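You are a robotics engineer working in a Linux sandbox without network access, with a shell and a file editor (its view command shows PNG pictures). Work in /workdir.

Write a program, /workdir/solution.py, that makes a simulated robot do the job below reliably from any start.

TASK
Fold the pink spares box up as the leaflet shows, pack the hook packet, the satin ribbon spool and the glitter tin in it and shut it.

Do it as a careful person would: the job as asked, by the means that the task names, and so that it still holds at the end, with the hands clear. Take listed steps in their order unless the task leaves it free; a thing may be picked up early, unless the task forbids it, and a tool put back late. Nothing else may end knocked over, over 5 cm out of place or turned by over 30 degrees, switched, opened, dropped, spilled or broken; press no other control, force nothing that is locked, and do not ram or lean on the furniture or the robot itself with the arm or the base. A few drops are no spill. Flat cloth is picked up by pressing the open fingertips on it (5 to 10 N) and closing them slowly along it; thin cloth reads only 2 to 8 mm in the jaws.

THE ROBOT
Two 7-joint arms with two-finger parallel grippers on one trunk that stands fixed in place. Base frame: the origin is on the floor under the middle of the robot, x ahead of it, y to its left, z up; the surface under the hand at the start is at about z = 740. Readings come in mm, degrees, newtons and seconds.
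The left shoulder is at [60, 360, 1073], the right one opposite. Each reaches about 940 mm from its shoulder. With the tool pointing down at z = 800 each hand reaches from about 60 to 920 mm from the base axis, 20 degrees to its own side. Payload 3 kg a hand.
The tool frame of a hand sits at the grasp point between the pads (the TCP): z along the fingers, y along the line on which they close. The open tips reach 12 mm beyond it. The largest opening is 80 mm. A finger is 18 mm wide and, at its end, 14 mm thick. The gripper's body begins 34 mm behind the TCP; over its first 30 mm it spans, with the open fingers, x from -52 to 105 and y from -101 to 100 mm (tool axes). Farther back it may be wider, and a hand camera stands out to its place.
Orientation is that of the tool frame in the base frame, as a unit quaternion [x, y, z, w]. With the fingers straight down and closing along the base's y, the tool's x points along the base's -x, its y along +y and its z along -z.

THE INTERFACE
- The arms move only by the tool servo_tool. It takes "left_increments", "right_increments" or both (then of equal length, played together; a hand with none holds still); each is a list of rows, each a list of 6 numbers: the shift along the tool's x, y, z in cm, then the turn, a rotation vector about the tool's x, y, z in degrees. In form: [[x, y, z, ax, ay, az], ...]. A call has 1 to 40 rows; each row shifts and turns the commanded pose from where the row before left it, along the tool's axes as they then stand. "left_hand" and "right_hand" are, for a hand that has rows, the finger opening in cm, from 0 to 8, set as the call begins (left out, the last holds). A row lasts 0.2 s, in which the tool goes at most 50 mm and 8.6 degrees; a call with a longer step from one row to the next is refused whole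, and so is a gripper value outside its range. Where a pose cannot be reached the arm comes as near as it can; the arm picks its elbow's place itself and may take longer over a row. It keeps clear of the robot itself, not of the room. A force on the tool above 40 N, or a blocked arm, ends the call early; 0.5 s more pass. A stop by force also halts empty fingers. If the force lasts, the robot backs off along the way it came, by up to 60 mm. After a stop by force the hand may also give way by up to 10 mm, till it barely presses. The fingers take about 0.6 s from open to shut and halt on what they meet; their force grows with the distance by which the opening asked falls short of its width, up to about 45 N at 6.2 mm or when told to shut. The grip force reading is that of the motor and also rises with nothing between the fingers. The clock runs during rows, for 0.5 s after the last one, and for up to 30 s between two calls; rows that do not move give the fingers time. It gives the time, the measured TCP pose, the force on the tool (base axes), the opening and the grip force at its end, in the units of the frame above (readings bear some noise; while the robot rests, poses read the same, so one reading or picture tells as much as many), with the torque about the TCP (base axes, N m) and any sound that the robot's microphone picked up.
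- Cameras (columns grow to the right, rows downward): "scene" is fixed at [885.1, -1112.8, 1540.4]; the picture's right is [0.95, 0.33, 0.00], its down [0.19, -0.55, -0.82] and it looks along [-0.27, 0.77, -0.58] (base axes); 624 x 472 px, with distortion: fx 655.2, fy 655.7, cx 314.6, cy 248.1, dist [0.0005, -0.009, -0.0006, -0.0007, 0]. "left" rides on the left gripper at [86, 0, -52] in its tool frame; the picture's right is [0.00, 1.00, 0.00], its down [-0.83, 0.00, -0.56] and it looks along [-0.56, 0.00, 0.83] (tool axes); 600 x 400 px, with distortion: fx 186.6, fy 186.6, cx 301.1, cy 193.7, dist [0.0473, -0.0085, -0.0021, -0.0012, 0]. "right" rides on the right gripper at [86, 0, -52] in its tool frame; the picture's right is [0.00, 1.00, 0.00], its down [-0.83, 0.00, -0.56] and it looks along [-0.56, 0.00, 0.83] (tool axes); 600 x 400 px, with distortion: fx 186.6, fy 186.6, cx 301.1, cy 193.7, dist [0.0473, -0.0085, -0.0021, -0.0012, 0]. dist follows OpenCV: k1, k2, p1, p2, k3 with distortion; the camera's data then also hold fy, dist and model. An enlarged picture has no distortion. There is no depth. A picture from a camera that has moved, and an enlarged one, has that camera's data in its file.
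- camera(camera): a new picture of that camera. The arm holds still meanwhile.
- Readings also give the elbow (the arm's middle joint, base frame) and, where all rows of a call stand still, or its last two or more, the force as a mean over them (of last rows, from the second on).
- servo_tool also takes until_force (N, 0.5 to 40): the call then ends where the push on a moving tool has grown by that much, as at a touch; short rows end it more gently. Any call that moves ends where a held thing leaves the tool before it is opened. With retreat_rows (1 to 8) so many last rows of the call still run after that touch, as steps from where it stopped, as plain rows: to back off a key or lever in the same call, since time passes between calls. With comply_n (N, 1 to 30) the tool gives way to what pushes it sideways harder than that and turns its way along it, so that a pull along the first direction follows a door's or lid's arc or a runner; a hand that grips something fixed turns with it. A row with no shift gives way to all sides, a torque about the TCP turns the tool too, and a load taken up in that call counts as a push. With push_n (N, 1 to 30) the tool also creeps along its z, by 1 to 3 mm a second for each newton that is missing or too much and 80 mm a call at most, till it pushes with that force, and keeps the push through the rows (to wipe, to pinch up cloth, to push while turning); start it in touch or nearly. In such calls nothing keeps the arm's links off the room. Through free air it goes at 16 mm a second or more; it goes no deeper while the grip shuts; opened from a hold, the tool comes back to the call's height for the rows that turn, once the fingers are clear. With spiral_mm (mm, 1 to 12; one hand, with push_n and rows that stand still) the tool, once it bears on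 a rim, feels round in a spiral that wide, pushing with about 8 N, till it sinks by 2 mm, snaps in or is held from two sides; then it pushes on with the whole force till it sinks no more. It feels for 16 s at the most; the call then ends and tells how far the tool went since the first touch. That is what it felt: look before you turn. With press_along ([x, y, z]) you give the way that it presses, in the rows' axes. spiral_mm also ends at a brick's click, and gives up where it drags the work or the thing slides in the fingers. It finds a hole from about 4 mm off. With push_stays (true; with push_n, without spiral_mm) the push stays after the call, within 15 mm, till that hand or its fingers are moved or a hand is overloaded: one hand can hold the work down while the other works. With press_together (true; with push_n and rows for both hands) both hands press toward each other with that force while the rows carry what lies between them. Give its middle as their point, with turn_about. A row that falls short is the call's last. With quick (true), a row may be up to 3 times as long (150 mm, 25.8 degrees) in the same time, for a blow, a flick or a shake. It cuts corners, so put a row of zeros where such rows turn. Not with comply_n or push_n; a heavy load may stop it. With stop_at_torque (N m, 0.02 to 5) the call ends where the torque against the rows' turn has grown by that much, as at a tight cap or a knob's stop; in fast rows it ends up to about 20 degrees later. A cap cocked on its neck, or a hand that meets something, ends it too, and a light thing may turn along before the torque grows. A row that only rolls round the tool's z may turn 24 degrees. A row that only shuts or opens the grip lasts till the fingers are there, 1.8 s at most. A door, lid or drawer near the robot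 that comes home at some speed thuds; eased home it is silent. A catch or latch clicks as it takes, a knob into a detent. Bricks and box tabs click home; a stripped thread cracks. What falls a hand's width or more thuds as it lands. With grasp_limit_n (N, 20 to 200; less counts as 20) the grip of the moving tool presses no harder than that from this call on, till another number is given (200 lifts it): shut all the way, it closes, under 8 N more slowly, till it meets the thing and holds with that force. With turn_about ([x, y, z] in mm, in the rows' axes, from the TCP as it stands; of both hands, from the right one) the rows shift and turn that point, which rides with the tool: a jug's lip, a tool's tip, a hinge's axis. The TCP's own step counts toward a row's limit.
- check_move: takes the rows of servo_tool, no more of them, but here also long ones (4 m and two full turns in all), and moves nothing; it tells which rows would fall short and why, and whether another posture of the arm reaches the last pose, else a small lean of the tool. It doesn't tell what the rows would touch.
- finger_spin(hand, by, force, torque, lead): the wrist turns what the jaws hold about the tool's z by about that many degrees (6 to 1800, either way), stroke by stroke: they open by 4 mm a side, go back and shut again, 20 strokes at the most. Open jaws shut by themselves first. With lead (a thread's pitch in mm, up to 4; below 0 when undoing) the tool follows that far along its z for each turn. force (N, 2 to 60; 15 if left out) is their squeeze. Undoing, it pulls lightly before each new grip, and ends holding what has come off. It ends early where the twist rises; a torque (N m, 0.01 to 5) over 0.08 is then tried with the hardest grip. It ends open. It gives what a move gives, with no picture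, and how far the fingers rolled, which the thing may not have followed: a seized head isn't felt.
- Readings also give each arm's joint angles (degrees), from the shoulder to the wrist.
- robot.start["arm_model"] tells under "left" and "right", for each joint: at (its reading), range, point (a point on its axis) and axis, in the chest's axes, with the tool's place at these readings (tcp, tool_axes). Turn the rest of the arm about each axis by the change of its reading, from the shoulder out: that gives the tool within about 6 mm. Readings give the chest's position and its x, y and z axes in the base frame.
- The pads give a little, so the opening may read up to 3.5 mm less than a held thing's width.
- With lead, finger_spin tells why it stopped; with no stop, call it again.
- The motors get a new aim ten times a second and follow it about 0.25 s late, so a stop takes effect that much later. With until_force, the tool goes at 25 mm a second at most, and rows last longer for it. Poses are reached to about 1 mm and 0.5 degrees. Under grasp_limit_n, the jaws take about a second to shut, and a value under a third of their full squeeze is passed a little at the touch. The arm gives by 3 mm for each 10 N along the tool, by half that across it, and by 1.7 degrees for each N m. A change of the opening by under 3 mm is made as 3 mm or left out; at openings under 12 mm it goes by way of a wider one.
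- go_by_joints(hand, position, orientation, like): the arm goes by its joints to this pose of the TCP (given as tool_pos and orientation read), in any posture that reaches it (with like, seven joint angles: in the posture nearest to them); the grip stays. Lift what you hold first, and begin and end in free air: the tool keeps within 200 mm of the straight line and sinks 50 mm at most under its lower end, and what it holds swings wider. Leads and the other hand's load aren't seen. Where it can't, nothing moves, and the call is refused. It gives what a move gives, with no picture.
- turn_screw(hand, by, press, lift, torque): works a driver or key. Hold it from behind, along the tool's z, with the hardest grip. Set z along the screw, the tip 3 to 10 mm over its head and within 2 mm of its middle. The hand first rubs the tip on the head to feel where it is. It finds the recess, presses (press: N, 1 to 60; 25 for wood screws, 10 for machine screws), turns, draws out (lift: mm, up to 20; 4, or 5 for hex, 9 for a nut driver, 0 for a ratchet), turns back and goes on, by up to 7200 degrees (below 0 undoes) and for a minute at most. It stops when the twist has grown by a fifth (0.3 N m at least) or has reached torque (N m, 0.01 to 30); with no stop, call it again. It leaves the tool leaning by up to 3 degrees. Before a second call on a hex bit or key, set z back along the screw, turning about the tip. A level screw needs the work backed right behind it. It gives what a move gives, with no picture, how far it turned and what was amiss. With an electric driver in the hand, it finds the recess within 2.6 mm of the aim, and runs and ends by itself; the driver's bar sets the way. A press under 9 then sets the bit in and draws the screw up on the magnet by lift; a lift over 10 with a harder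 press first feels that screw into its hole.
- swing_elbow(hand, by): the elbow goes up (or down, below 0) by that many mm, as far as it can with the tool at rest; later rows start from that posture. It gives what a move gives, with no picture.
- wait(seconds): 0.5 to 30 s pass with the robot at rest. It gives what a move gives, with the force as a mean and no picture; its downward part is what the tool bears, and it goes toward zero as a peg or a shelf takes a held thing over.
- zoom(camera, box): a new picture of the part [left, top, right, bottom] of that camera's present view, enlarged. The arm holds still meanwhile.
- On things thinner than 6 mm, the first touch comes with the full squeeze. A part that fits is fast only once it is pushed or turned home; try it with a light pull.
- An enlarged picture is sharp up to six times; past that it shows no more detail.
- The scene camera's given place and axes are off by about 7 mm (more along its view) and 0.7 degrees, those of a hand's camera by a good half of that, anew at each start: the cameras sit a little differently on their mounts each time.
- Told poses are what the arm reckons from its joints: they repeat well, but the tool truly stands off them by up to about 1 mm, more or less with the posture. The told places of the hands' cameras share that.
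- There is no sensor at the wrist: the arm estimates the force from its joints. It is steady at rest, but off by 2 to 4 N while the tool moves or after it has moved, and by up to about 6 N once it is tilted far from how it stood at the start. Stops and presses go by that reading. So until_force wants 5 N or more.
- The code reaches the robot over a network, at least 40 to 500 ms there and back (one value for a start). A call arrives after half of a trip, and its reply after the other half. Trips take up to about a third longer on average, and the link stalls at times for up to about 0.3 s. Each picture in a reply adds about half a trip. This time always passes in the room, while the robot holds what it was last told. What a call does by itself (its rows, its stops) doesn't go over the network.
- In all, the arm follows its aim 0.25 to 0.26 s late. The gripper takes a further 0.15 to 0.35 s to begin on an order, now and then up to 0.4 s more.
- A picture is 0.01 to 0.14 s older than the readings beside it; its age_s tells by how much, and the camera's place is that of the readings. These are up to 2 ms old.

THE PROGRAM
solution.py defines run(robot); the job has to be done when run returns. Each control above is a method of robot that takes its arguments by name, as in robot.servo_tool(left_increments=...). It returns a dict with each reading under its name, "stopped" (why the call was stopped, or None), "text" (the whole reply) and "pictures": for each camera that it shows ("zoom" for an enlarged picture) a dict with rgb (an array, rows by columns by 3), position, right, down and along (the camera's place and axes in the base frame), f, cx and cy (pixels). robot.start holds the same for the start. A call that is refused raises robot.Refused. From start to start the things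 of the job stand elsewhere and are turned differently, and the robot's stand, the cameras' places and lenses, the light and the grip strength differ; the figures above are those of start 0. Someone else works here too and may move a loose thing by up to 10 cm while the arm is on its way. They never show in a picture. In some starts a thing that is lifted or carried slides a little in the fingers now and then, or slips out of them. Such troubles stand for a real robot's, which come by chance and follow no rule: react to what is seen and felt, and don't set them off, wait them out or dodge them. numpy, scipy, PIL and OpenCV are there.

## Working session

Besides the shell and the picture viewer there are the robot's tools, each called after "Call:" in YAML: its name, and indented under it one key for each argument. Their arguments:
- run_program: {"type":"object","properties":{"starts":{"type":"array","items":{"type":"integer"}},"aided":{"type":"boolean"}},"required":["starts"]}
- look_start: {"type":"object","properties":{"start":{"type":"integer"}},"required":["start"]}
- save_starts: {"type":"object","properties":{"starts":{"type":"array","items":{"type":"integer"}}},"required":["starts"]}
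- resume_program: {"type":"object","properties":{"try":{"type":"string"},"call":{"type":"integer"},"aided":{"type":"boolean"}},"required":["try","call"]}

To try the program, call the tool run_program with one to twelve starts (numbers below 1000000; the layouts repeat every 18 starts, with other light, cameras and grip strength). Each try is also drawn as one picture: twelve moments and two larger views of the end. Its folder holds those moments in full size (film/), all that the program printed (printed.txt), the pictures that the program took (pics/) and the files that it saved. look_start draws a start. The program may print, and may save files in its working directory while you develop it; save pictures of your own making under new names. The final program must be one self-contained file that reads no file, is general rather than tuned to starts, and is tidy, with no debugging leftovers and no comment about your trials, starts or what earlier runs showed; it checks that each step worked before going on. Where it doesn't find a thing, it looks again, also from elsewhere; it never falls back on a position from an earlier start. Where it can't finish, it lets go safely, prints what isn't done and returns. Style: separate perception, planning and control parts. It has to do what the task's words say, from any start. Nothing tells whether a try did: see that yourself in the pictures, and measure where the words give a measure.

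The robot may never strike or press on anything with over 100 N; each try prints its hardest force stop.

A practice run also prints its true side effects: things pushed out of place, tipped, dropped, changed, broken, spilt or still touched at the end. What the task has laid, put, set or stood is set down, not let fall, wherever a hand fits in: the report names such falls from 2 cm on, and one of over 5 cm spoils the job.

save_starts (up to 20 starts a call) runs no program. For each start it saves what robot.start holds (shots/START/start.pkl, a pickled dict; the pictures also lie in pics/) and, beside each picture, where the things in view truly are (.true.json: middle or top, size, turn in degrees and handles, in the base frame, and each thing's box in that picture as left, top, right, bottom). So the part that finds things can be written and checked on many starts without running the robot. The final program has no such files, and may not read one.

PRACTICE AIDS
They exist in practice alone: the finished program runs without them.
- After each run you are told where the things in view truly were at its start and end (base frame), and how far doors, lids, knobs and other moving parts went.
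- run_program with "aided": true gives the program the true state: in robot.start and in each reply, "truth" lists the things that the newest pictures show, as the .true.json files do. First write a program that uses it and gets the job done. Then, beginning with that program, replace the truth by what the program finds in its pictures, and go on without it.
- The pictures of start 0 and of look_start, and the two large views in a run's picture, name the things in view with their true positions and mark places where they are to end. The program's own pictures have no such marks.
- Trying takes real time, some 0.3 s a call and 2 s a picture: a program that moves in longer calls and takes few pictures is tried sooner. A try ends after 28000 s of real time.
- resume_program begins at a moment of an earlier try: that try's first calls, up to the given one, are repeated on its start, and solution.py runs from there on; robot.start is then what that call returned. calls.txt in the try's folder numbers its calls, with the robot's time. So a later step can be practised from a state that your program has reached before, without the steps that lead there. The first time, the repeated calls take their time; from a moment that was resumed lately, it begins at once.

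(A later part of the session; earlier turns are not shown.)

```bash
cd /workdir && cat src/d_ctrl.py
```

```text
# ======================================================================== control: the hands

GIVE = vec(0.15, 0.15, 0.3)     # how far the tool yields to a force along its axes, in mm/N


def row(a, b):
    """The servo row that leads from one pose to another."""
    turn = Rotation.from_matrix(a[1].T @ b[1]).as_rotvec(degrees=True)
    return np.concatenate([a[1].T @ (b[0] - a[0]) / 10, turn]).tolist()


class Hands:
    """Moves the arms and keeps their latest readings."""

    def __init__(self, robot, planner):
        self.robot, self.planner = robot, planner
        self.reading = dict(robot.start)
        self.aim = {hand: self.pose(hand) for hand in HANDS}
        self.mounts = {hand: np.zeros(len(MOUNT_PLAY)) for hand in HANDS}
        self.holding = None
        self.clicks = 0         # heard since the present stroke began

    def note(self, reply):
        self.clicks += str(reply.get('heard')).count('click')
        self.reading.update(reply)
        return reply

    def pose(self, hand):
        return tool_pose(self.reading, hand)

    def width(self, hand):
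        return self.reading[hand + '_grip_width']

    def joints(self, hand):
        return np.array(self.reading[hand + '_joint angles'], float)

    def force(self, hand):
        return np.array(self.reading[hand + '_ft_force'], float)

    def wait(self, seconds):
        self.note(self.robot.wait(seconds=seconds))

    def servo(self, hand, poses, opening=None, step=36, turn=8, **options):
        """Takes a hand through poses (base frame). Tells whether it got to the last one."""
        path = [self.aim[hand]]
        for pose in poses:
            path += between(path[-1], pose, step, turn)
        if opening is not None:
            options[hand + '_hand'] = opening / 10
        done, jolts = 0, 0
        while done < len(path) - 1:
            part = [self.aim[hand]] + path[done + 1:done + 41]
            options[hand + '_increments'] = [row(a, b) for a, b in zip(part, part[1:])]
            reply = self.note(self.robot.servo_tool(**options))
            if reply['stopped'] or any('out of reach' in name for name in reply):
                self.aim = {each: self.pose(each) if reply['stopped'] or each == hand else self.aim[each] for each in HANDS}
                jolts += 0.25 if 'left the tool' in (reply['stopped'] or '') else 1
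                if 'limit' in (reply['stopped'] or ''):
                    self.press_again(other(hand))
                if not reply['stopped'] or 'until_force' in options or jolts > 1:
                    return False
                nearest = np.argmin([np.linalg.norm(p - self.aim[hand][0]) for p, _ in part])
                path = [self.aim[hand]] + between(self.aim[hand], part[nearest], step, turn) + path[done + nearest + 1:]
                done = 0
            else:
                done += len(part) - 1
                self.aim[hand] = part[-1]
        return True

    def travel(self, hand, q, box, pace=60):
        """Takes an arm to a posture by a clear way. Tells whether it got there."""
        arm = self.planner.arms[hand]
        if np.abs(q - self.joints(hand)).max() < 0.3:
            return True
        for _ in range(2):
            route = self.planner.route(hand, self.joints(hand), q, self.joints(other(hand)), box)
            if route is None:
                return False
            if self.glide(hand, route.first, pace) and (route.elbow is None or self.set_elbow(hand, route.elbow) and self.glide(hand, route.rest, pace)):
                if arm.apart(self.joints(hand), q) < 28:
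                    return True
        return False

    def glide(self, hand, line, pace):
        """Takes a hand through the poses of a row of postures."""
        arm = self.planner.arms[hand]
        return len(line) < 2 or self.servo(hand, list(zip(*arm.forward(arm.spread(line)[1:])[:2])), step=pace, turn=pace / 3.75, quick=True)

    def set_elbow(self, hand, q):
        p, R = self.aim[hand]
        try:
            reply = self.note(self.robot.go_by_joints(hand=hand, position=p.tolist(), orientation=Rotation.from_matrix(R).as_quat().tolist(), like=q.tolist()))
        except self.robot.Refused:
            return False
        if reply['stopped']:
            self.aim[hand] = self.pose(hand)
        return not reply['stopped'] and self.planner.arms[hand].apart(self.joints(hand), q) < 28

    def park(self, hand, box):
        q = self.planner.park(hand, self.joints(hand))
        return np.abs(q - self.joints(hand))[[1, 3]].max() < 12 or self.travel(hand, q, box)

    def bring(self, choice, box, pace=60):
        """Takes a hand to the start of its stroke, after moving the other one if that is idle and in the way."""
        hand, idle = choice.hand, other(choice.hand)
        if self.holding is None:
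            aside = self.planner.out_of_the_way(choice, self.joints(hand), self.joints(idle), True)
            if not (self.travel(idle, aside, box) or self.park(hand, box) and self.travel(idle, aside, box)):
                return False
        return self.travel(hand, choice.postures[0], box, pace)

    def follow(self, hand, box, legs):
        """Plays the legs of a stroke. What a push feels of the card shifts the box for the legs after it."""
        self.clicks = 0
        box = box.changed(shift=-vec(*self.mounts[hand][6:], 0) @ box.R)     # as this arm reckons its place
        if legs[0].opening is not None and abs(legs[0].opening - self.width(hand)) > 8:
            self.servo(hand, [self.aim[hand]], legs[0].opening, grasp_limit_n=200)
        for leg in legs:
            options = dict(leg.options)
            dwell, push, press, snap, release, _ = (options.pop(name, None) for name in ('dwell', 'push', 'press', 'snap', 'release', 'hold'))
            if release:
                self.lift_holder()
            if push is not None:
                push = box.R @ push
                options.update(push_n=float(np.linalg.norm(push)), press_along=(self.aim[hand][1].T @ unit(push)).tolist())
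            if not self.servo(hand, [box.place(k) for k in leg.keys], leg.opening, **options):
                return False
            if push is not None:
                shift = self.crept(hand, push)
                if all(k is leg.keys[0] for k in leg.keys):
                    box.origin = box.origin + shift
                    if np.linalg.norm(shift) > 14:
                        return False
            if press is not None:
                self.press(hand, box.R @ press, rows=22)
            if snap is not None:
                self.snap(hand, box.R @ snap)
            if dwell:
                self.wait(dwell)
        return True

    def snap(self, hand, toward):
        """Presses the pinched front wall down with the palm, rocking the hand a little, till its tabs click; then lets go."""
        (p, R), sunk, bearing = self.aim[hand], 0.0, True
        for i in range(15):
            if self.clicks >= 2:
                break
            sunk += np.clip((35 - np.linalg.norm(self.force(hand))) / 3.5, -1, 6) if bearing else -2
            eased = None if i < 6 else (14, 8, None)[i % 3]       # the pinch itself can keep the wall from sinking
            bearing = self.servo(hand, [(p - sunk * Z, leaned(R, toward, min(i, 4)))] * (2 if i < 3 else 8), eased)
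        self.servo(hand, [(p - (sunk - 5) * Z, R)], 34)
        self.aim[hand] = self.pose(hand)

    def back_off(self, hand, opening=None):
        """Gets a hand clear after a stroke that was cut short."""
        p, R = self.aim[hand] = self.pose(hand)
        if opening is not None:
            self.servo(hand, [(p, R)], opening)
            p, R = self.aim[hand] = self.pose(hand)
        self.servo(hand, [(p + 8 * Z - gap * R[:, 2], R) for gap in (0, 25, max(TABLE_Z + HOVER - p[2], 40))])

    def crept(self, hand, force):
        """How far a push has taken the hand along its force. The aim is put right by that."""
        p, R = self.aim[hand]
        give = R @ (GIVE * (R.T @ force))
        shift = unit(force) * (unit(force) @ (self.pose(hand)[0] + give - p))
        self.aim[hand] = p + shift, R
        return shift

    def press(self, hand, force, rows, shift=0.0, **options):
        p, R = self.aim[hand]
        self.aim[hand] = p + shift, R
        options[hand + '_increments'] = [row((p, R), self.aim[hand])] + [[0] * 6] * (rows - 1)
        self.note(self.robot.servo_tool(push_n=float(np.linalg.norm(force)), press_along=(R.T @ unit(force)).tolist(), **options))
        self.crept(hand, force)

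    def hold(self, box, choice):
        """Presses the box on the table and leaves the push standing."""
        if not self.follow(choice.hand, box, choice.legs):
            return False
        self.holding, self.foothold = choice, self.pose(choice.hand)[0]
        self.press_again(choice.hand)
        return abs(self.pose(choice.hand)[0][2] - box.place(choice.legs[0].keys[-1])[0][2]) < 7

    def press_again(self, hand):
        """Renews the push of a holding hand. The arm yields sideways under it, and that is taken back."""
        if self.holding is not None and self.holding.hand == hand:
            force = self.holding.legs[0].options['hold']
            self.press(hand, -force * Z, rows=4)
            drift = self.foothold - self.pose(hand)[0] + GIVE[0] * self.force(hand)
            self.press(hand, -force * Z, rows=3, shift=np.clip(drift, -6, 6) * vec(1, 1, 0), push_stays=True)

    def let_go(self, box):
        """Ends a hold. The working hand leaves first, since it may be in the holder's way."""
        if self.holding is not None:
            holder, worker = self.holding.hand, other(self.holding.hand)
            self.travel(worker, self.planner.out_of_the_way(self.holding, self.joints(holder), self.joints(worker), False), box)
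            self.lift_holder()

    def lift_holder(self):
        if self.holding is not None:
            hand, self.holding = self.holding.hand, None
            p, R = self.aim[hand]
            self.servo(hand, [(p + height * Z - gap * R[:, 2], R) for height, gap in ((5, 0), (16, 0), (16, 16), (16, HOVER - 14))])
            self.aim[hand] = self.pose(hand)
```

```bash
cd /workdir && cat src/e_job.py
```

```text
# ======================================================================== control: looking

WORKSPACE = vec(660, 0, TABLE_Z)
GOOD_FIT, GOOD_MATCH = 0.5, 0.45


class Eyes:
    """Takes pictures with the hands' cameras and keeps what they tell of the box and the room."""

    def __init__(self, robot, hands, planner):
        self.robot, self.hands, self.planner = robot, hands, planner
        self.box, self.sure = None, False

    def view(self, hand):
        reply = self.hands.note(self.robot.camera(camera=hand))
        return View(reply['pictures'][hand], self.hands.mounts[hand], self.planner.bulk(self.hands.reading))

    def stereo(self, hand):
        """Four views from places close to where the hand is."""
        p, R = self.hands.aim[hand]
        inward, views = self.planner.arms[hand].inward * Y, [self.view(hand)]
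        for shift in (-45 * X, 45 * (inward - X), 45 * inward + 25 * Z):
            self.hands.servo(hand, [(p + shift, R)])
            views.append(self.view(hand))
        return views

    def view_from_above(self, hands, target, angle, height, lean=0):
        """A view of a point of the box's frame in a list, which is empty if none of the hands can get there."""
        choice = self.planner.alone(self.box, view_ways(target, angle + vec(0, 25, -25, 60, -60), height, lean), hands)
        return [self.view(choice.hand)] if choice.cost < FORBIDDEN and self.hands.bring(choice, self.box) else []

    def survey(self):
        """Finds the blank, the room and the things, and sets the cameras right by the blank's outline."""
        sets = [self.stereo(hand) for hand in HANDS]
        views = sets[0] + sets[1]
        box = search_box(views[::2], Box(*WORKSPACE[:2], 0), 420, np.arange(0, 360, 5.0))
        self.box, _, support = fit_box(views, box, (12, 8, 4, 3), 25, calibrate=True)
        if support < GOOD_FIT:
            return False
        self.map_room(sets, views)
        for hand, (angle, height, lean) in itertools.product(HANDS, ((180, 170, 0), (270, 160, 20), (0, 190, 0), (90, 190, 15))):
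            views += self.view_from_above([hand], 20 * Y, angle, height, lean)
        self.box = fit_box(views, self.box, (6, 3, 2.5), 25, calibrate=True).box
        self.map_room(sets, views)
        return True

    def map_room(self, sets, views):
        points = confirmed([stereo_points(group[k:] + group[:k]) for group in sets for k in (0, 2)])
        self.planner.room = furnish(points, self.box, {})
        found = {name: find_thing(views, name, partial(on_table_clues, name), WORKSPACE, 420, 3.0, self.open_table) for name in SHAPES}
        self.planner.room = furnish(points, self.box, {name: thing for name, (thing, match) in found.items() if match > GOOD_MATCH - 0.15})

    def open_table(self, spots):
        """Where on the table anything could lie."""
        room = self.planner.room
        return np.all([room.on_table(spots) > -60] + [block.distance(spots) > 10 for block in room.fixtures if isinstance(block, Block)], 0)

    def free_table(self, spots):
        """Where a thing to pack could have got to, outside the box."""
        apart = (np.abs(self.box.from_world(spots)[..., :2]) > (95, 75)).any(-1)
        return self.open_table(spots) & apart & (self.planner.room.fixtures[-1].distance(spots + 9 * Z) > 10)

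    def track(self, hands, span={}):
        """Looks at the box: where it stands now, and how the creases of a stroke have come out. Gives the views."""
        views = [self.view(hand) for hand in hands]
        self.believe(follow_box(views, self.box, span))
        for name, thing in self.planner.room.things.items():
            clues, top = partial(on_table_clues, name), thing.outline() + THING_HEIGHT * Z
            near = [view for view in views if np.linalg.norm(view.camera()[0] - thing.foot) < 420]
            in_sight = any(sample(clues(view)[1], view.project(top[None])).min() > 0.9 for view in near)
            if in_sight and find_thing(near, name, clues, thing.foot, 6, 3.0, self.open_table)[1] < 0.2:
                self.spot(near, name, thing.foot, 120, GOOD_MATCH + 0.15)
        return views

    def believe(self, fit):
        self.sure = fit.support > GOOD_FIT and fit.box.apart(self.box) < 20
        self.box = fit.box.changed(LOCKED if fit.box.locked() else {})

    def review(self, creases=()):
        """Looks at the box from above with both hands, for when it is not as it was believed to be."""
        views = [view for hand, angle in zip(HANDS, (0, 180)) for view in self.view_from_above([hand], 20 * Y, angle, 210, 15)]
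        if views:
            self.believe(study_box(views, self.box, creases))

    def spot(self, views, name, middle, half, least=GOOD_MATCH):
        """Looks for a thing around a point of the table and enters it in the room."""
        clues = partial(on_table_clues, name)
        thing, match = find_thing(views, name, clues, middle, half, 3.0, self.free_table)
        if match > least:
            self.planner.room.things[name] = find_thing(views, name, clues, thing.foot, 6, 1.0, self.free_table)[0]
        return match > least

    def search(self, name):
        """Looks for a thing from above one place of the table after another."""
        for place, hand in itertools.product(((620, 0), (620, -250), (620, 250), (450, -100)), HANDS):
            views = self.view_from_above([hand], self.box.from_world(vec(*place, TABLE_Z)), 180 - self.box.yaw, 260)
            if views and self.spot(views, name, WORKSPACE, 420):
                return True
        return False

    def in_box(self, views, packed, name):
        """The things that lie in the box, in its frame: those packed before, which may have been nudged, and another if it is seen."""
        def inside(spots):
            return (np.abs(self.box.from_world(spots)[..., :2] - (0, 1.5)) < (70, 45)).all(-1)

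        def found(name, clues, middle, half):
            thing, match = find_thing(views, name, clues, self.box.to_world(middle), half, 2.0, inside)
            return {name: Thing(name, self.box.from_world(thing.foot), thing.yaw - self.box.yaw)} if match > GOOD_MATCH else {}

        things = dict(packed)
        for known in set(packed) - {TIN}:
            things.update(found(known, partial(on_table_clues, known), packed[known].foot, 30))
        return {**things, **found(name, partial(in_box_clues, self.box, things.values()), CARD * Z, 90)}


# ======================================================================== control: the job

TRIES = 5


class Job:
    """Folds, packs and shuts the box. Each step is checked by looking, and made again if it has not come out."""

    def __init__(self, robot):
        self.planner = Planner(robot.start)
        self.hands = Hands(robot, self.planner)
        self.eyes = Eyes(robot, self.hands, self.planner)
        self.packed, self.layout = {}, 0
        self.to_do = ['fold the box', *[f'pack the {name}' for name in SHAPES], 'shut the box']

    @property
    def box(self):
        return self.eyes.box

    def run(self):
        if not any(self.eyes.survey() for _ in range(2)):
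            raise Unfinished('the flat box is nowhere to be seen')
        for strokes in folding_steps():
            self.do(strokes)
        self.to_do.pop(0)
        for name in SHAPES:
            self.pack(name)
            self.to_do.pop(0)
        self.do(SHUT)
        self.to_do.pop(0)

    def withdraw(self):
        self.hands.let_go(self.box)
        if self.planner.room is not None:
            for hand in HANDS + HANDS[:1]:
                self.hands.park(hand, self.box)

    def do(self, strokes):
        """Makes a row of strokes, each time the first one that the box still needs."""
        self.planner.failures.clear()
        for attempt in range(len(strokes) + TRIES + 1):
            rest = list(itertools.dropwhile(lambda stroke: stroke.done(self.box), strokes))
            if not rest:
                return
            if attempt < len(strokes) + TRIES:
                if attempt == 0 or self.planner.failures:
                    self.make_room(lambda box, limit: self.planner.strain(box, rest, limit))
                self.make(rest[0])
        raise Unfinished(f'could not {rest[0].what}')

    def make_room(self, strain):
        """Slides the box to a better place if the arms would be too cramped or stretched where it stands."""
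        for _ in range(TRIES):
            move = self.planner.better_place(self.box, strain)
            if move is None:
                return
            shift, turn, choice = move
            self.hands.let_go(self.box)
            if self.approach(choice):
                self.follow(choice, self.box.changed(shift=shift, turn=turn))
                self.look([choice.hand])
                return

    def approach(self, choice):
        """Brings a hand to the start of its stroke and looks. Tells whether the box is still where the stroke was planned."""
        planned = self.box
        if not self.hands.bring(choice, self.box):
            self.planner.failures.append(choice)
            return False
        return self.look([choice.hand]) and self.box.apart(planned) < 9

    def look(self, hands):
        """Checks on the box. Tells whether the hands could stay where they were for that."""
        self.eyes.track(hands)
        if self.eyes.sure:
            return True
        self.hands.let_go(self.box)
        self.eyes.review()
        return False

    def follow(self, choice, outcome):
        """Makes a stroke, and expects the box to come out in a certain way."""
        if self.hands.follow(choice.hand, self.box, choice.legs):
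            self.eyes.box = outcome
            return True
        self.hands.back_off(choice.hand, 30 if any('grasp_limit_n' in leg.options for leg in choice.legs) else None)
        self.planner.failures.append(choice)
        return False

    def take_hold(self, stroke):
        """Has one hand hold the box down for a stroke."""
        for _ in range(TRIES):
            hold, present = self.planner.pair(self.box, stroke.ways(self.box.angles), stroke.holds, self.hands.holding).hold, self.hands.holding
            if hold is None:
                return False
            if present is not None and hold.legs is present.legs and hold.hand == present.hand:
                return True
            self.hands.let_go(self.box)
            if self.approach(hold):
                if self.hands.hold(self.box, hold):
                    return True
                self.planner.failures.append(hold)
                self.hands.holding = None
                self.hands.back_off(hold.hand)
        return False

    def make(self, stroke):
        if not self.take_hold(stroke):
            self.hands.let_go(self.box)
            self.planner.failures.append(None)
            return
        holder = self.hands.holding.hand
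        work = self.planner.beside(self.box, stroke.ways(self.box.angles), other(holder), self.hands.joints(holder))
        if work.cost < FORBIDDEN and self.approach(work):
            span = {name: (self.box.angles.get(name, 0), angle) for name, angle in stroke.leaves.items()}
            self.follow(work, self.box.changed(stroke.leaves))
            self.eyes.track(HANDS, span)
            if not (self.eyes.sure and stroke.done(self.box)):
                self.planner.failures.append(self.hands.holding)
                self.hands.let_go(self.box)
                self.eyes.review(list(span))
        if not stroke.done(self.box):
            self.planner.failures += [work, self.hands.holding]
            self.hands.let_go(self.box)

    def pack(self, name):
        self.hands.let_go(self.box)
        self.planner.failures.clear()
        for _ in range(2 * TRIES):
            if name in self.planner.room.things or self.eyes.search(name):
                transfer = self.pick(name)
                if transfer is None or not self.put(name, transfer):
                    continue
                self.packed = self.eyes.in_box(self.eyes.track([transfer.pick.hand]), self.packed, name)
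                if name in self.packed:
                    return
            views = [view for angle in (270, 90) for view in self.eyes.view_from_above(HANDS, np.zeros(3), angle, 170)]
            self.packed = self.eyes.in_box(views, self.packed, name)
            if name in self.packed:
                return
            self.eyes.spot(views, name, WORKSPACE, 420)
        raise Unfinished(f'could not get the {name} into the box')

    def fetch(self, name):
        """Draws a thing to where it is easier to take. Tells whether there was a way to try that."""
        thing = self.planner.room.things[name]
        move = self.planner.better_spot(self.box, thing, self.packed, self.layout)
        if move is None:
            return False
        shift, drag = move
        if self.reach(name, drag) and self.follow(drag, self.box):
            del self.planner.room.things[name]
            self.eyes.spot([self.eyes.view(drag.hand)], name, thing.foot + shift, 130)
        return True

    def reach(self, name, choice):
        """Brings a hand over a thing and looks. Tells whether the thing is still where the stroke was planned."""
        things = self.planner.room.things
        if not self.hands.bring(choice, self.box):
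            self.planner.failures.append(choice)
            return False
        expected = things.pop(name)
        return self.eyes.spot([self.eyes.view(choice.hand)], name, expected.foot, 130) and things[name].near(expected)

    def pick(self, name):
        """Takes a thing up. Gives the transfer that this begins, or None if it has to be tried again."""
        things = self.planner.room.things
        self.make_room(lambda box, limit: self.planner.placing_strain(box, self.packed, [self.layout] if self.packed else [0, 1]))
        cost, grip, pick, slots = self.planner.transfer(self.box, things[name], self.packed, self.layout)
        if cost > 2 * COMFORTABLE and self.fetch(name):
            return None
        if cost >= FORBIDDEN:
            raise Unfinished(f'the {name} cannot be reached, or has no room in the box')
        if not self.reach(name, pick):
            return None
        pick = self.planner.alone(self.box, like(pick, pick_ways(self.box, things[name], grip)), (pick.hand,), but=name)
        if pick.cost >= FORBIDDEN or not self.follow(pick, self.box):
            return None
        if abs(self.hands.width(pick.hand) - SHAPES[name][grip.across]) > 6:
            self.put_back(pick, self.box)
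            return None
        if name == PACKET:
            self.layout = grip.across
        return Transfer(cost, grip, pick, slots)

    def put_back(self, pick, box):
        """Lets go of whatever a hand has taken up, on the spot where it took it."""
        self.planner.failures.append(pick)
        self.hands.travel(pick.hand, pick.postures[-1], self.box, pace=35)
        self.hands.servo(pick.hand, [box.place(raised(pick.legs[2].keys[0], h)) for h in (25, 2)], until_force=10)
        self.hands.back_off(pick.hand, pick.legs[0].opening)

    def put(self, name, transfer):
        """Carries a thing to the box and sets it down. Tells whether it has left its old place for good."""
        _, grip, pick, slots = transfer
        hand, at_first, thing = pick.hand, self.box, self.planner.room.things.pop(name)
        for _ in range(TRIES):
            planned = self.box
            place = self.planner.alone(self.box, place_ways(self.box.angles, grip, slots), (hand,), states=[self.box.angles])
            arrived = place.cost < FORBIDDEN and self.hands.bring(place, self.box, pace=35)
            self.eyes.track([hand])
            if self.hands.width(hand) < SHAPES[name][grip.across] - 8:
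                self.hands.back_off(hand, WIDE)
                return True
            if arrived and self.box.apart(planned) < 9:
                if not self.hands.follow(hand, self.box, [place.legs[0]._replace(opening=None)] + place.legs[1:]):
                    self.hands.back_off(hand, place.legs[2].opening)
                return True
            self.planner.failures += [] if arrived else [place]
        self.put_back(pick, at_first)
        self.planner.room.things[name] = thing
        return False


def run(robot):
    job = Job(robot)
    try:
        job.run()
    except (Unfinished, robot.Refused) as trouble:
        print(f'Stopped: {trouble}. Not done: {", ".join(job.to_do)}.')
    job.withdraw()
```

```bash
cd /workdir && sed -n 1,330p src/c_plan.py
```

```text
# ======================================================================== planning: strokes
# A stroke is a list of legs; a leg is one servo call. All poses are in the box frame.

Key = namedtuple('Key', 'p R angles')                       # a pose, and the creases as they stand by then
Leg = namedtuple('Leg', 'keys opening options', defaults=(None, {}))
Way = namedtuple('Way', 'cost legs')                        # one way of making a stroke

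HOVER = 125.0
WIDE = 80.0
RIM = 54.5


class Crease:
    """A level crease, and the stretch of card beyond it. Angles count from the table."""

    def __init__(self, hinge, out, length):
        self.hinge, self.out, self.length, self.along = hinge, out, length, np.cross(out, Z)

    @classmethod
    def of(cls, name, shift=0.0):
        panel = PANELS[name]
        return cls(panel.hinge + shift * np.cross(panel.out, Z), panel.out, ((panel.outline - panel.hinge) @ panel.out).max())

    def direction(self, angle):
        return self.out * np.cos(np.radians(angle)) + Z * np.sin(np.radians(angle))

    def face(self, angle, radius):
        """The point of the card's outer face at this radius."""
        return self.hinge + radius * self.direction(angle) - CARD / 2 * self.direction(angle + 90)


def key(point, R, spot, angles):
    """The pose that brings a spot of the hand (tool frame) to a point."""
    return Key(point - R @ spot, R, angles)


def moved(k, shift):
    return Key(k.p + shift, k.R, k.angles)


def raised(k, height):
    return moved(k, height * Z)


def low_corner(R):
    """Where along the tool's x the fingertips are lowest."""
    return -HALF_PAD * np.sign(R[2, 0]) if abs(R[2, 0]) > 0.02 else 0.0


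def hold_ways(places, headings, leans, opening=WIDE, height=CARD, force=28):
    """Ways to press the box on the table with both fingertips."""
    ways = []
    for (x, y), angle, lean in itertools.product(places, headings, leans):
        R = pointing_down(heading(angle))
        R = leaned(R, R[:, 0], lean)
        down = key(vec(x, y, height), R, vec(low_corner(R), 0, TIP), None)
        keys = [moved(raised(down, 14), -gap * R[:, 2]) for gap in (HOVER - 14, 36, 16)] + [raised(down, h) for h in (14, 5, 0)]
        ways.append(Way(abs(lean) / 20, [Leg(keys, opening, {'hold': force})]))
    return ways


def view_ways(target, headings, height, lean=0):
    """Ways to hold a hand's camera over a point, with the camera to the side of these headings."""
    ways = []
    for (rank, angle), ahead in itertools.product(enumerate(headings), (70, 20, 120)):
        R = leaned(pointing_down(heading(angle - 90)), heading(angle), lean)
        ways.append(Way(rank / 2 + abs(ahead - 70) / 50, [Leg([Key(target + ahead * heading(angle) + height * Z, R, {})], WIDE)]))
    return ways


class Pusher:
    """A flat of a fingertip that faces a crease from outside: the pad of the outer finger, or the flanks of both."""

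    def __init__(self, crease, flip, sway, folded, opening=0):
        self.crease, self.flip, self.folded, self.opening = crease, flip, folded, opening
        self.upright = leaned(pointing_down(flip * (crease.out if opening else crease.along)), crease.along, sway)
        self.thickness = FINGER if opening else 2 * HALF_PAD

    def at(self, point, tilt, angle):
        R = leaned(self.upright, self.crease.out, tilt)
        if self.opening:
            return key(point, R, vec(low_corner(R), self.flip * self.opening / 2, TIP), self.folded(angle))
        return key(point, R, vec(-HALF_PAD * np.sign(R[:, 0] @ self.crease.out), 0, TIP), self.folded(angle))

    def by_edge(self, tilt, steps):
        """Keys at (distance out, height) from the foot of the flat panel's edge."""
        edge = self.crease.face(0, self.crease.length)
        return [self.at(edge + out * self.crease.out + height * Z, tilt, 0) for out, height in steps]

    def push(self, angle, tilt, depth):
        """The key that has the card at an angle: up to about upright by its edge, beyond that by its face."""
        crease = self.crease
        if angle < 90 - tilt:
            point = crease.face(angle, crease.length) - depth * (rot(crease.along, -tilt) @ Z)
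        else:
            point = crease.face(angle, crease.length - depth)
            point = point - max(self.thickness * np.sin(np.radians(angle + tilt - 180)), 0) * crease.direction(angle + 90)
        return self.at(point, tilt, angle)


def prise_ways(name, angles, shifts, squeeze, peaks):
    """Ways to take a flat panel up by friction on its edge, and again with a lower bite, so that the crease keeps a bend."""
    ways = []
    for shift, flip, sway, opening in itertools.product(shifts, (1, -1), (0, 10, -10), (WIDE, 62)):
        pad = Pusher(Crease.of(name, shift), flip, sway, lambda angle: {**angles, name: angle}, opening)
        tilt = np.degrees((CARD + 1.1) / opening)       # just enough for the inner finger to clear the card
        by_edge = partial(pad.by_edge, tilt)
        push, again = ({'push': -force * pad.crease.out} for force in (squeeze, squeeze - 4))
        first, second = ([pad.push(a, tilt, 1.5) for a in np.linspace(0, top, rows + 1)[1:]] for top, rows in zip(peaks, (6, 9)))
        legs = [Leg(by_edge([(30, HOVER), (7, 22)]), opening), Leg(by_edge([(7, 8), (7, 2), (7, 0), (4, -0.5), (1, -0.5)])),
                Leg(by_edge([(1, -0.5)]) * 7, None, push), Leg(first, None, push),
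                Leg(by_edge([(3, 19), (11, 12), (11, 3), (9, 0), (5, -0.3), (3, -0.3)])),
                Leg(by_edge([(3, -0.3)]) * 6, None, again), Leg(second, None, {**again, 'dwell': 2}),
                Leg(by_edge([(-5, 21), (3, 16), (10, 16), (18, 45), (30, HOVER)]))]
        ways.append(Way(abs(sway) / 8 + abs(shift - shifts[0]) / 60 + (WIDE - opening) ** 2 / 250, legs))
    return ways


def buckle_ways(angles):
    """Ways to fold the inner wall over with one pad. A hard squeeze along the card makes its own crease give, not the one beside it."""
    ways = []
    for shift, flip, sway, lean in itertools.product((0, 8, -8), (1, -1), (0, 8, -8), (10, 22)):
        pad = Pusher(Crease.of('inner', shift), flip, sway, lambda angle: {**angles, 'inner': angle}, WIDE)
        tilt = np.degrees((CARD + 1.1) / WIDE)
        by_edge = partial(pad.by_edge, tilt)
        feel, hard, eased = ({'push': -force * pad.crease.out} for force in (10, 28, 16))

        def arc(steps):
            return [pad.push(a, np.interp(a, (60, 110), (tilt, lean)), np.interp(a, (60, 90), (1.5, 14))) for a in steps]

        back = arc(np.linspace(140, 66, 7)[1:])
        legs = [Leg(by_edge([(10, HOVER), (7, 22)]), WIDE), Leg(by_edge([(7, 8), (7, 2), (7, 0), (4, -0.5), (1, -0.5)])),
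                Leg(by_edge([(1, -0.5)]) * 4, None, feel), Leg(by_edge([(1, -1.5)]) * 5, None, hard), Leg(arc(np.linspace(6, 36, 6)), None, hard),
                Leg(arc([36, 36, *np.linspace(36, 60, 6)]), None, eased), Leg(arc(np.linspace(68, 140, 13)), None, {'dwell': 5}),
                Leg(back + [moved(back[-1], 10 * pad.crease.out + height * Z) for height in (10, 45, HOVER - 30)])]
        ways.append(Way(abs(sway) / 8 + abs(shift) / 30 + lean / 40, legs))
    return ways


def overfold_ways(name, angles, shifts, peak, force):
    """Ways to push a raised panel over and press it down, so that it springs back to about upright."""
    ways = []
    for shift, flip, lean in itertools.product(shifts, (1, -1), (12, 22)):
        flank = Pusher(Crease.of(name, shift), flip, 0, lambda angle: {**angles, name: angle})
        crease = flank.crease

        def arc(steps):
            return [flank.push(a, np.interp(a, (35, 75), (2, lean)), min(9, crease.face(a, crease.length)[2] - 3.5)) for a in steps]

        low = max(angles.get(name, 0) - 14, 12)
        start = moved(arc([low])[0], 9 * crease.out)
        press = -force * crease.direction(90 - (180 - peak) / 2)
        back = arc(np.linspace(peak, 70, 7)[1:])
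        legs = [Leg([raised(start, HOVER), raised(start, 25), raised(start, 6), start], 0),
                Leg(arc(np.linspace(low, peak, 22)), None, {'press': press} if force else {'dwell': 5}),
                Leg(back + [raised(back[-1], 45), raised(back[-1], HOVER - 30)])]
        ways.append(Way(abs(lean - 12) / 20 + abs(shift - shifts[0]) / 60, legs))
    return ways


def outside(name, state, y, x=0.0):
    """Where a point of a panel's outer face, given as on the flat blank, is in this state."""
    R, t = panel_frames(state)[name]
    return R @ vec(x, y, 0) + t


def swing_ways(angles):
    """Ways to stand the back wall up by pushing the far end of the lid from behind."""
    ways = []
    crease = Crease(PANELS['back'].hinge, Y, 174.5)
    for x, flip, tilt in itertools.product((0, 30, -30), (1, -1), (33, 25, 42)):
        flank = Pusher(Crease(crease.hinge + x * X, Y, crease.length), flip, 0, lambda angle: {**angles, 'back': angle})

        def arc(steps):
            return [flank.push(a, np.interp(a, (55, 90), (tilt, 20)), np.interp(a, (25, 90), (16, 13))) for a in steps]

        up, down = arc(np.linspace(angles['back'], 89, 16)), arc(np.linspace(89, 46, 8)[1:])
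        start, end = moved(up[0], 22 * Y), moved(down[-1], 16 * Y)
        above = moved(start, -60 * start.R[:, 2])
        legs = [Leg([raised(above, 30), above, start], 0), Leg(up, None, {'dwell': 6}), Leg(down + [end, raised(end, 60)])]
        ways.append(Way(abs(x) / 60 + abs(tilt - 33) / 15, legs))
    return ways


def shut_ways(angles):
    """Ways to swing the lid over with the rear finger, tuck its flap in with the front one and press it home."""
    ways = []
    back, lid, flap = (angles.get(name, 0) for name in ('back', 'lid', 'flap'))
    for x, flip in itertools.product((0, 20, -20, 40, -40), (1, -1)):
        def tool(tilt):
            return leaned(pointing_down(flip * Y), Y, tilt)

        def rear(back, lid, depth, tilt, opening, gap=0.0, flap=flap):
            state = {**angles, 'back': back, 'lid': lid, 'flap': flap}
            point = outside('lid', state, 241 - depth, x)
            if back + lid < 90 - tilt:
                point = outside('lid', state, 241, x) + depth * tool(tilt)[:, 2]
            return key(point + gap * flip * tool(tilt)[:, 1], tool(tilt), vec(0, flip * opening / 2, TIP), state)

        def front(back, lid, flap, radius=32):
            state = {**angles, 'back': back, 'lid': lid, 'flap': flap}
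            tip = outside('flap', state, 241 + radius, x)
            along = unit(outside('lid', state, 118) - outside('lid', state, 241))
            foot = outside('lid', state, 241, x) + np.cross(X, along)
            foot = foot + along * ((tip - foot) @ along)
            span = foot + along * np.sqrt(66 ** 2 - ((tip - foot) ** 2).sum()) - tip
            return key(tip, tool(-np.degrees(np.arctan2(span[2], span[1]))), vec(0, -flip * 33, TIP), state)

        start = rear(back, lid, 11, 46, WIDE, 22)
        above = moved(start, -60 * start.R[:, 2])
        stand = [rear(a, lid, np.interp(a, (45, 90), (11, 20)), np.interp(a, (45, 90), (46, 20)), WIDE) for a in np.linspace(back, 90, 10)]
        over = [rear(90, a, np.interp(a, (5, 50), (20, 38)), 20, WIDE) for a in np.linspace(lid, 58, 15)[1:]]
        tuck = [front(*step) for step in ((90, 60, flap), (89, 61, flap + 8), (87, 63, 70), (86, 65, 80), (85, 66, 90), (85, 67, 99), (85, 68, 107),
                                          (85, 70, 111), (85, 73, 111), (85, 76, 111, 30), (85, 79, 110, 25), (85, 82, 106, 20), (85, 85, 95, 14))]
        held = tuck[-1].p + tuck[-1].R @ vec(0, flip * 33, TIP)
        clear = key(held, tool(0), vec(0, flip * WIDE / 2, TIP), tuck[-1].angles)
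        home = [rear(85, a, 62, np.interp(a, (86, 92), (0, 10)), WIDE, flap=90) for a in np.linspace(87, 95, 6)]
        legs = [Leg([raised(above, 30), above, start], WIDE), Leg(stand + over), Leg(tuck[:1] * 2, 66), Leg(tuck[1:]), Leg([clear], WIDE),
                Leg(home, None, {'release': True, 'dwell': 1}), Leg([raised(home[-1], h) for h in (0, 6, 14, 30, 90)])]
        ways.append(Way(abs(x) / 60, legs))
    return ways


def steer_legs(name, spot, reach, flip, states, back, dwell):
    """Grips a standing panel at a spot, the fingers along reach (both as on the flat blank), and steers it."""
    held = np.column_stack([np.cross(flip * Z, reach), flip * Z, reach])

    def at(state, short=0.0):
        R, t = panel_frames(state)[name]
        return Key(R @ (spot - short * reach) + t, R @ held, state)

    start, end = at(states[0]), at(back[-1])
    return [Leg([raised(at(states[0], 35), 60), at(states[0], 35), start], 34), Leg([start], 0, {'grasp_limit_n': 20}),
            Leg([at(s) for s in states[1:]], None, {'dwell': dwell}), Leg([at(s) for s in back]), Leg([end], 30),
            Leg([at(back[-1], 35), raised(at(back[-1], 35), 60)])]


def ear_ways(name, angles, peak=147):
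    """Ways to turn an ear inward round its upright crease."""
    panel = PANELS[name]
    sign = np.sign(panel.hinge[0])
    spot = vec(sign * 127, panel.hinge[1] + 42 * panel.out[1], CARD / 2)
    angles = {**angles, panel.parent: min(angles[panel.parent], 87)}
    states = [{**angles, name: a} for a in np.linspace(angles.get(name, 0), peak, 19)]
    back = [{**angles, name: a} for a in np.linspace(peak, 0.6 * peak, 8)[1:]]
    return [Way(abs(sway) / 10, steer_legs(name, spot, rot(Z, sway) @ (-sign * X), flip, states, back, 4))
            for flip in (1, -1) for sway in (0, 12, -12)]


def rolled(angles, front, top, inner):
    return {**angles, 'front': front, 'top': top, 'inner': inner}


def lift_front_ways(angles):
    """Ways to raise the front wall some way by the upright inner wall."""
    bend = vec(angles['top'], angles['inner'])
    states = [rolled(angles, front, *bend * min((112 - front) / bend.sum(), 1)) for front in np.linspace(angles.get('front', 0), 48, 13)]
    return [Way(abs(sway) / 10 + abs(x) / 60, steer_legs('inner', vec(x, -163, CARD / 2), rot(Z, sway) @ Y, flip, states, states[-2:6:-2], 3))
            for flip in (1, -1) for x in (0, 25, -25, 50, -50) for sway in (0, 12, -12)]


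def lift_back_ways(angles):
    """Ways to raise the back wall and the lid some way by a wing."""
    states = [{**angles, 'back': back} for back in np.linspace(angles.get('back', 0), 60, 16)]
    return [Way(abs(sway - 26) / 10, steer_legs(name, vec(sign * 111, 185, CARD / 2), rot(Z, sign * sway) @ (-sign * X), flip, states, states[-2:6:-2], 4))
            for name, sign in (('wing+', 1), ('wing-', -1)) for flip in (1, -1) for sway in (26, 18, 32)]


def roll_front_ways(angles):
    """Ways to stand the front wall up with one pad, roll the inner wall over the ears with the other and press it home."""
    # The tip of the outer pad (y, z), the tilt of the hand, its opening, and the inner crease by then.
    closing = [(-71, 50, 38, 66, 95), (-71, 50, 38, 56, 95), (-71, 50, 38, 46, 95), (-71, 50, 38, 36, 95)]
    sinking = [(-70.5, 48, 34, 36, 95), (-70, 46, 30, 36, 95), (-70, 44, 27, 36, 95), (-70, 42, 24, 36, 100), (-70, 40, 22, 36, 105)]
    pinching = [(-70, 35, 17, 30, 120), (-70, 30, 12, 24, 135), (-69.5, 24, 6, 18, 150), (-69, 16, 0, 14, 170)]
    knuckle = 51 + 7 * np.cos(np.radians(angles['top']))
    closing, sinking, pinching = ([(y, z - (58 - knuckle) * (z - 16) / 34, *rest) for y, z, *rest in steps] for steps in (closing, sinking, pinching))
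    ways = []
    for flip, x, sway in itertools.product((1, -1), (0, 25, -25, 48, -48), (0, 12, -12)):
        def at(y, z, tilt, opening, roll, front=88):
            R = leaned(leaned(pointing_down(-flip * Y), X, sway * min(tilt / 20, 1)), -Y, tilt)
            return key(vec(x, y, z), R, vec(0, flip * opening / 2, TIP), rolled(angles, front, 0, roll))

        def behind(front, gap=0.0):
            slope, steep = np.radians(front), np.radians(max(front, 62))
            y, z = vec(-68, 1.5) + knuckle * vec(-np.cos(slope), np.sin(slope)) + 10.5 * vec(np.cos(steep), -np.sin(steep))
            return at(y - gap, z, np.interp(front, (20, 60), (28, 38)), WIDE, 100, front)

        start = behind(angles['front'], 14)
        legs = [Leg([raised(start, 90), raised(start, 20), start], WIDE), Leg([behind(a) for a in np.linspace(angles['front'], 87, 14)])]
        legs += [Leg([at(*step)], step[3], {'grasp_limit_n': 200}) for step in closing]
        legs += [Leg([at(*step) for step in sinking], None, {'dwell': 1})]
        legs += [Leg([at(*step)] * 2, step[3]) for step in pinching]
        pinch = legs[-1].keys[-1]
        legs += [Leg([pinch] * 4, 8, {'snap': Y}), Leg([raised(pinch, 10), raised(pinch, HOVER - 15)])]
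        ways.append(Way(abs(sway) / 10 + abs(x) / 60, legs))
    return ways


def move_ways(angles, shift, turn):
    """Ways to slide the box over the table: by its front wall once that stands, else under two fingertips."""
    shares = np.linspace(0, 1, int(max(np.linalg.norm(shift) / 7, abs(turn) / 3)) + 2)

    def along(grip):
        return [Key(rot(Z, share * turn) @ grip.p + share * shift, rot(Z, share * turn) @ grip.R, {}) for share in shares]

    ways = []
    if angles.get('front', 0) > 80:
        for x, flip, sway in itertools.product((0, 45, -45), (1, -1), (0, 15, -15)):
            grip = Key(vec(x, -63, 40), leaned(pointing_down(flip * Y), X, sway), angles)
            keys = along(grip)
            legs = [Leg([raised(grip, HOVER - 30), raised(grip, 20), grip], 36), Leg([grip], 0, {'grasp_limit_n': 20}), Leg(keys),
                    Leg(keys[-1:], 36), Leg([raised(keys[-1], HOVER - 30)])]
            ways.append(Way(abs(x) / 60 + abs(sway) / 10, legs))
    else:
        for cost, (down,) in hold_ways([(0, 0), (0, 50), (0, 105)], range(0, 360, 45), (0, 15, -15)):
            keys, push = along(down.keys[-1]), {'push': -14 * Z}
            legs = [Leg([k._replace(angles=angles) for k in down.keys], WIDE), Leg(keys[:1] * 3, None, push), Leg(keys, None, push),
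                    Leg([raised(keys[-1], h) for h in (6, 16, HOVER)])]
            ways.append(Way(cost + abs(down.keys[-1].p[1]) / 100, legs))
    return ways


# A grip on a thing: the side of its outline that the jaws close across (0 its length, 1 its width) and the hand's lean.
Grip = namedtuple('Grip', 'across lean')
Slot = namedtuple('Slot', 'cost thing closing')
GRIP_HEIGHT = 12.0
# For each grip on the packet, where the things go in the box and the heading along which the jaws close there.
SLOTS = ({PACKET: (-12, 33, 0), SPOOL: (-14, -20, 0), TIN: (48, 2, 90)},
```

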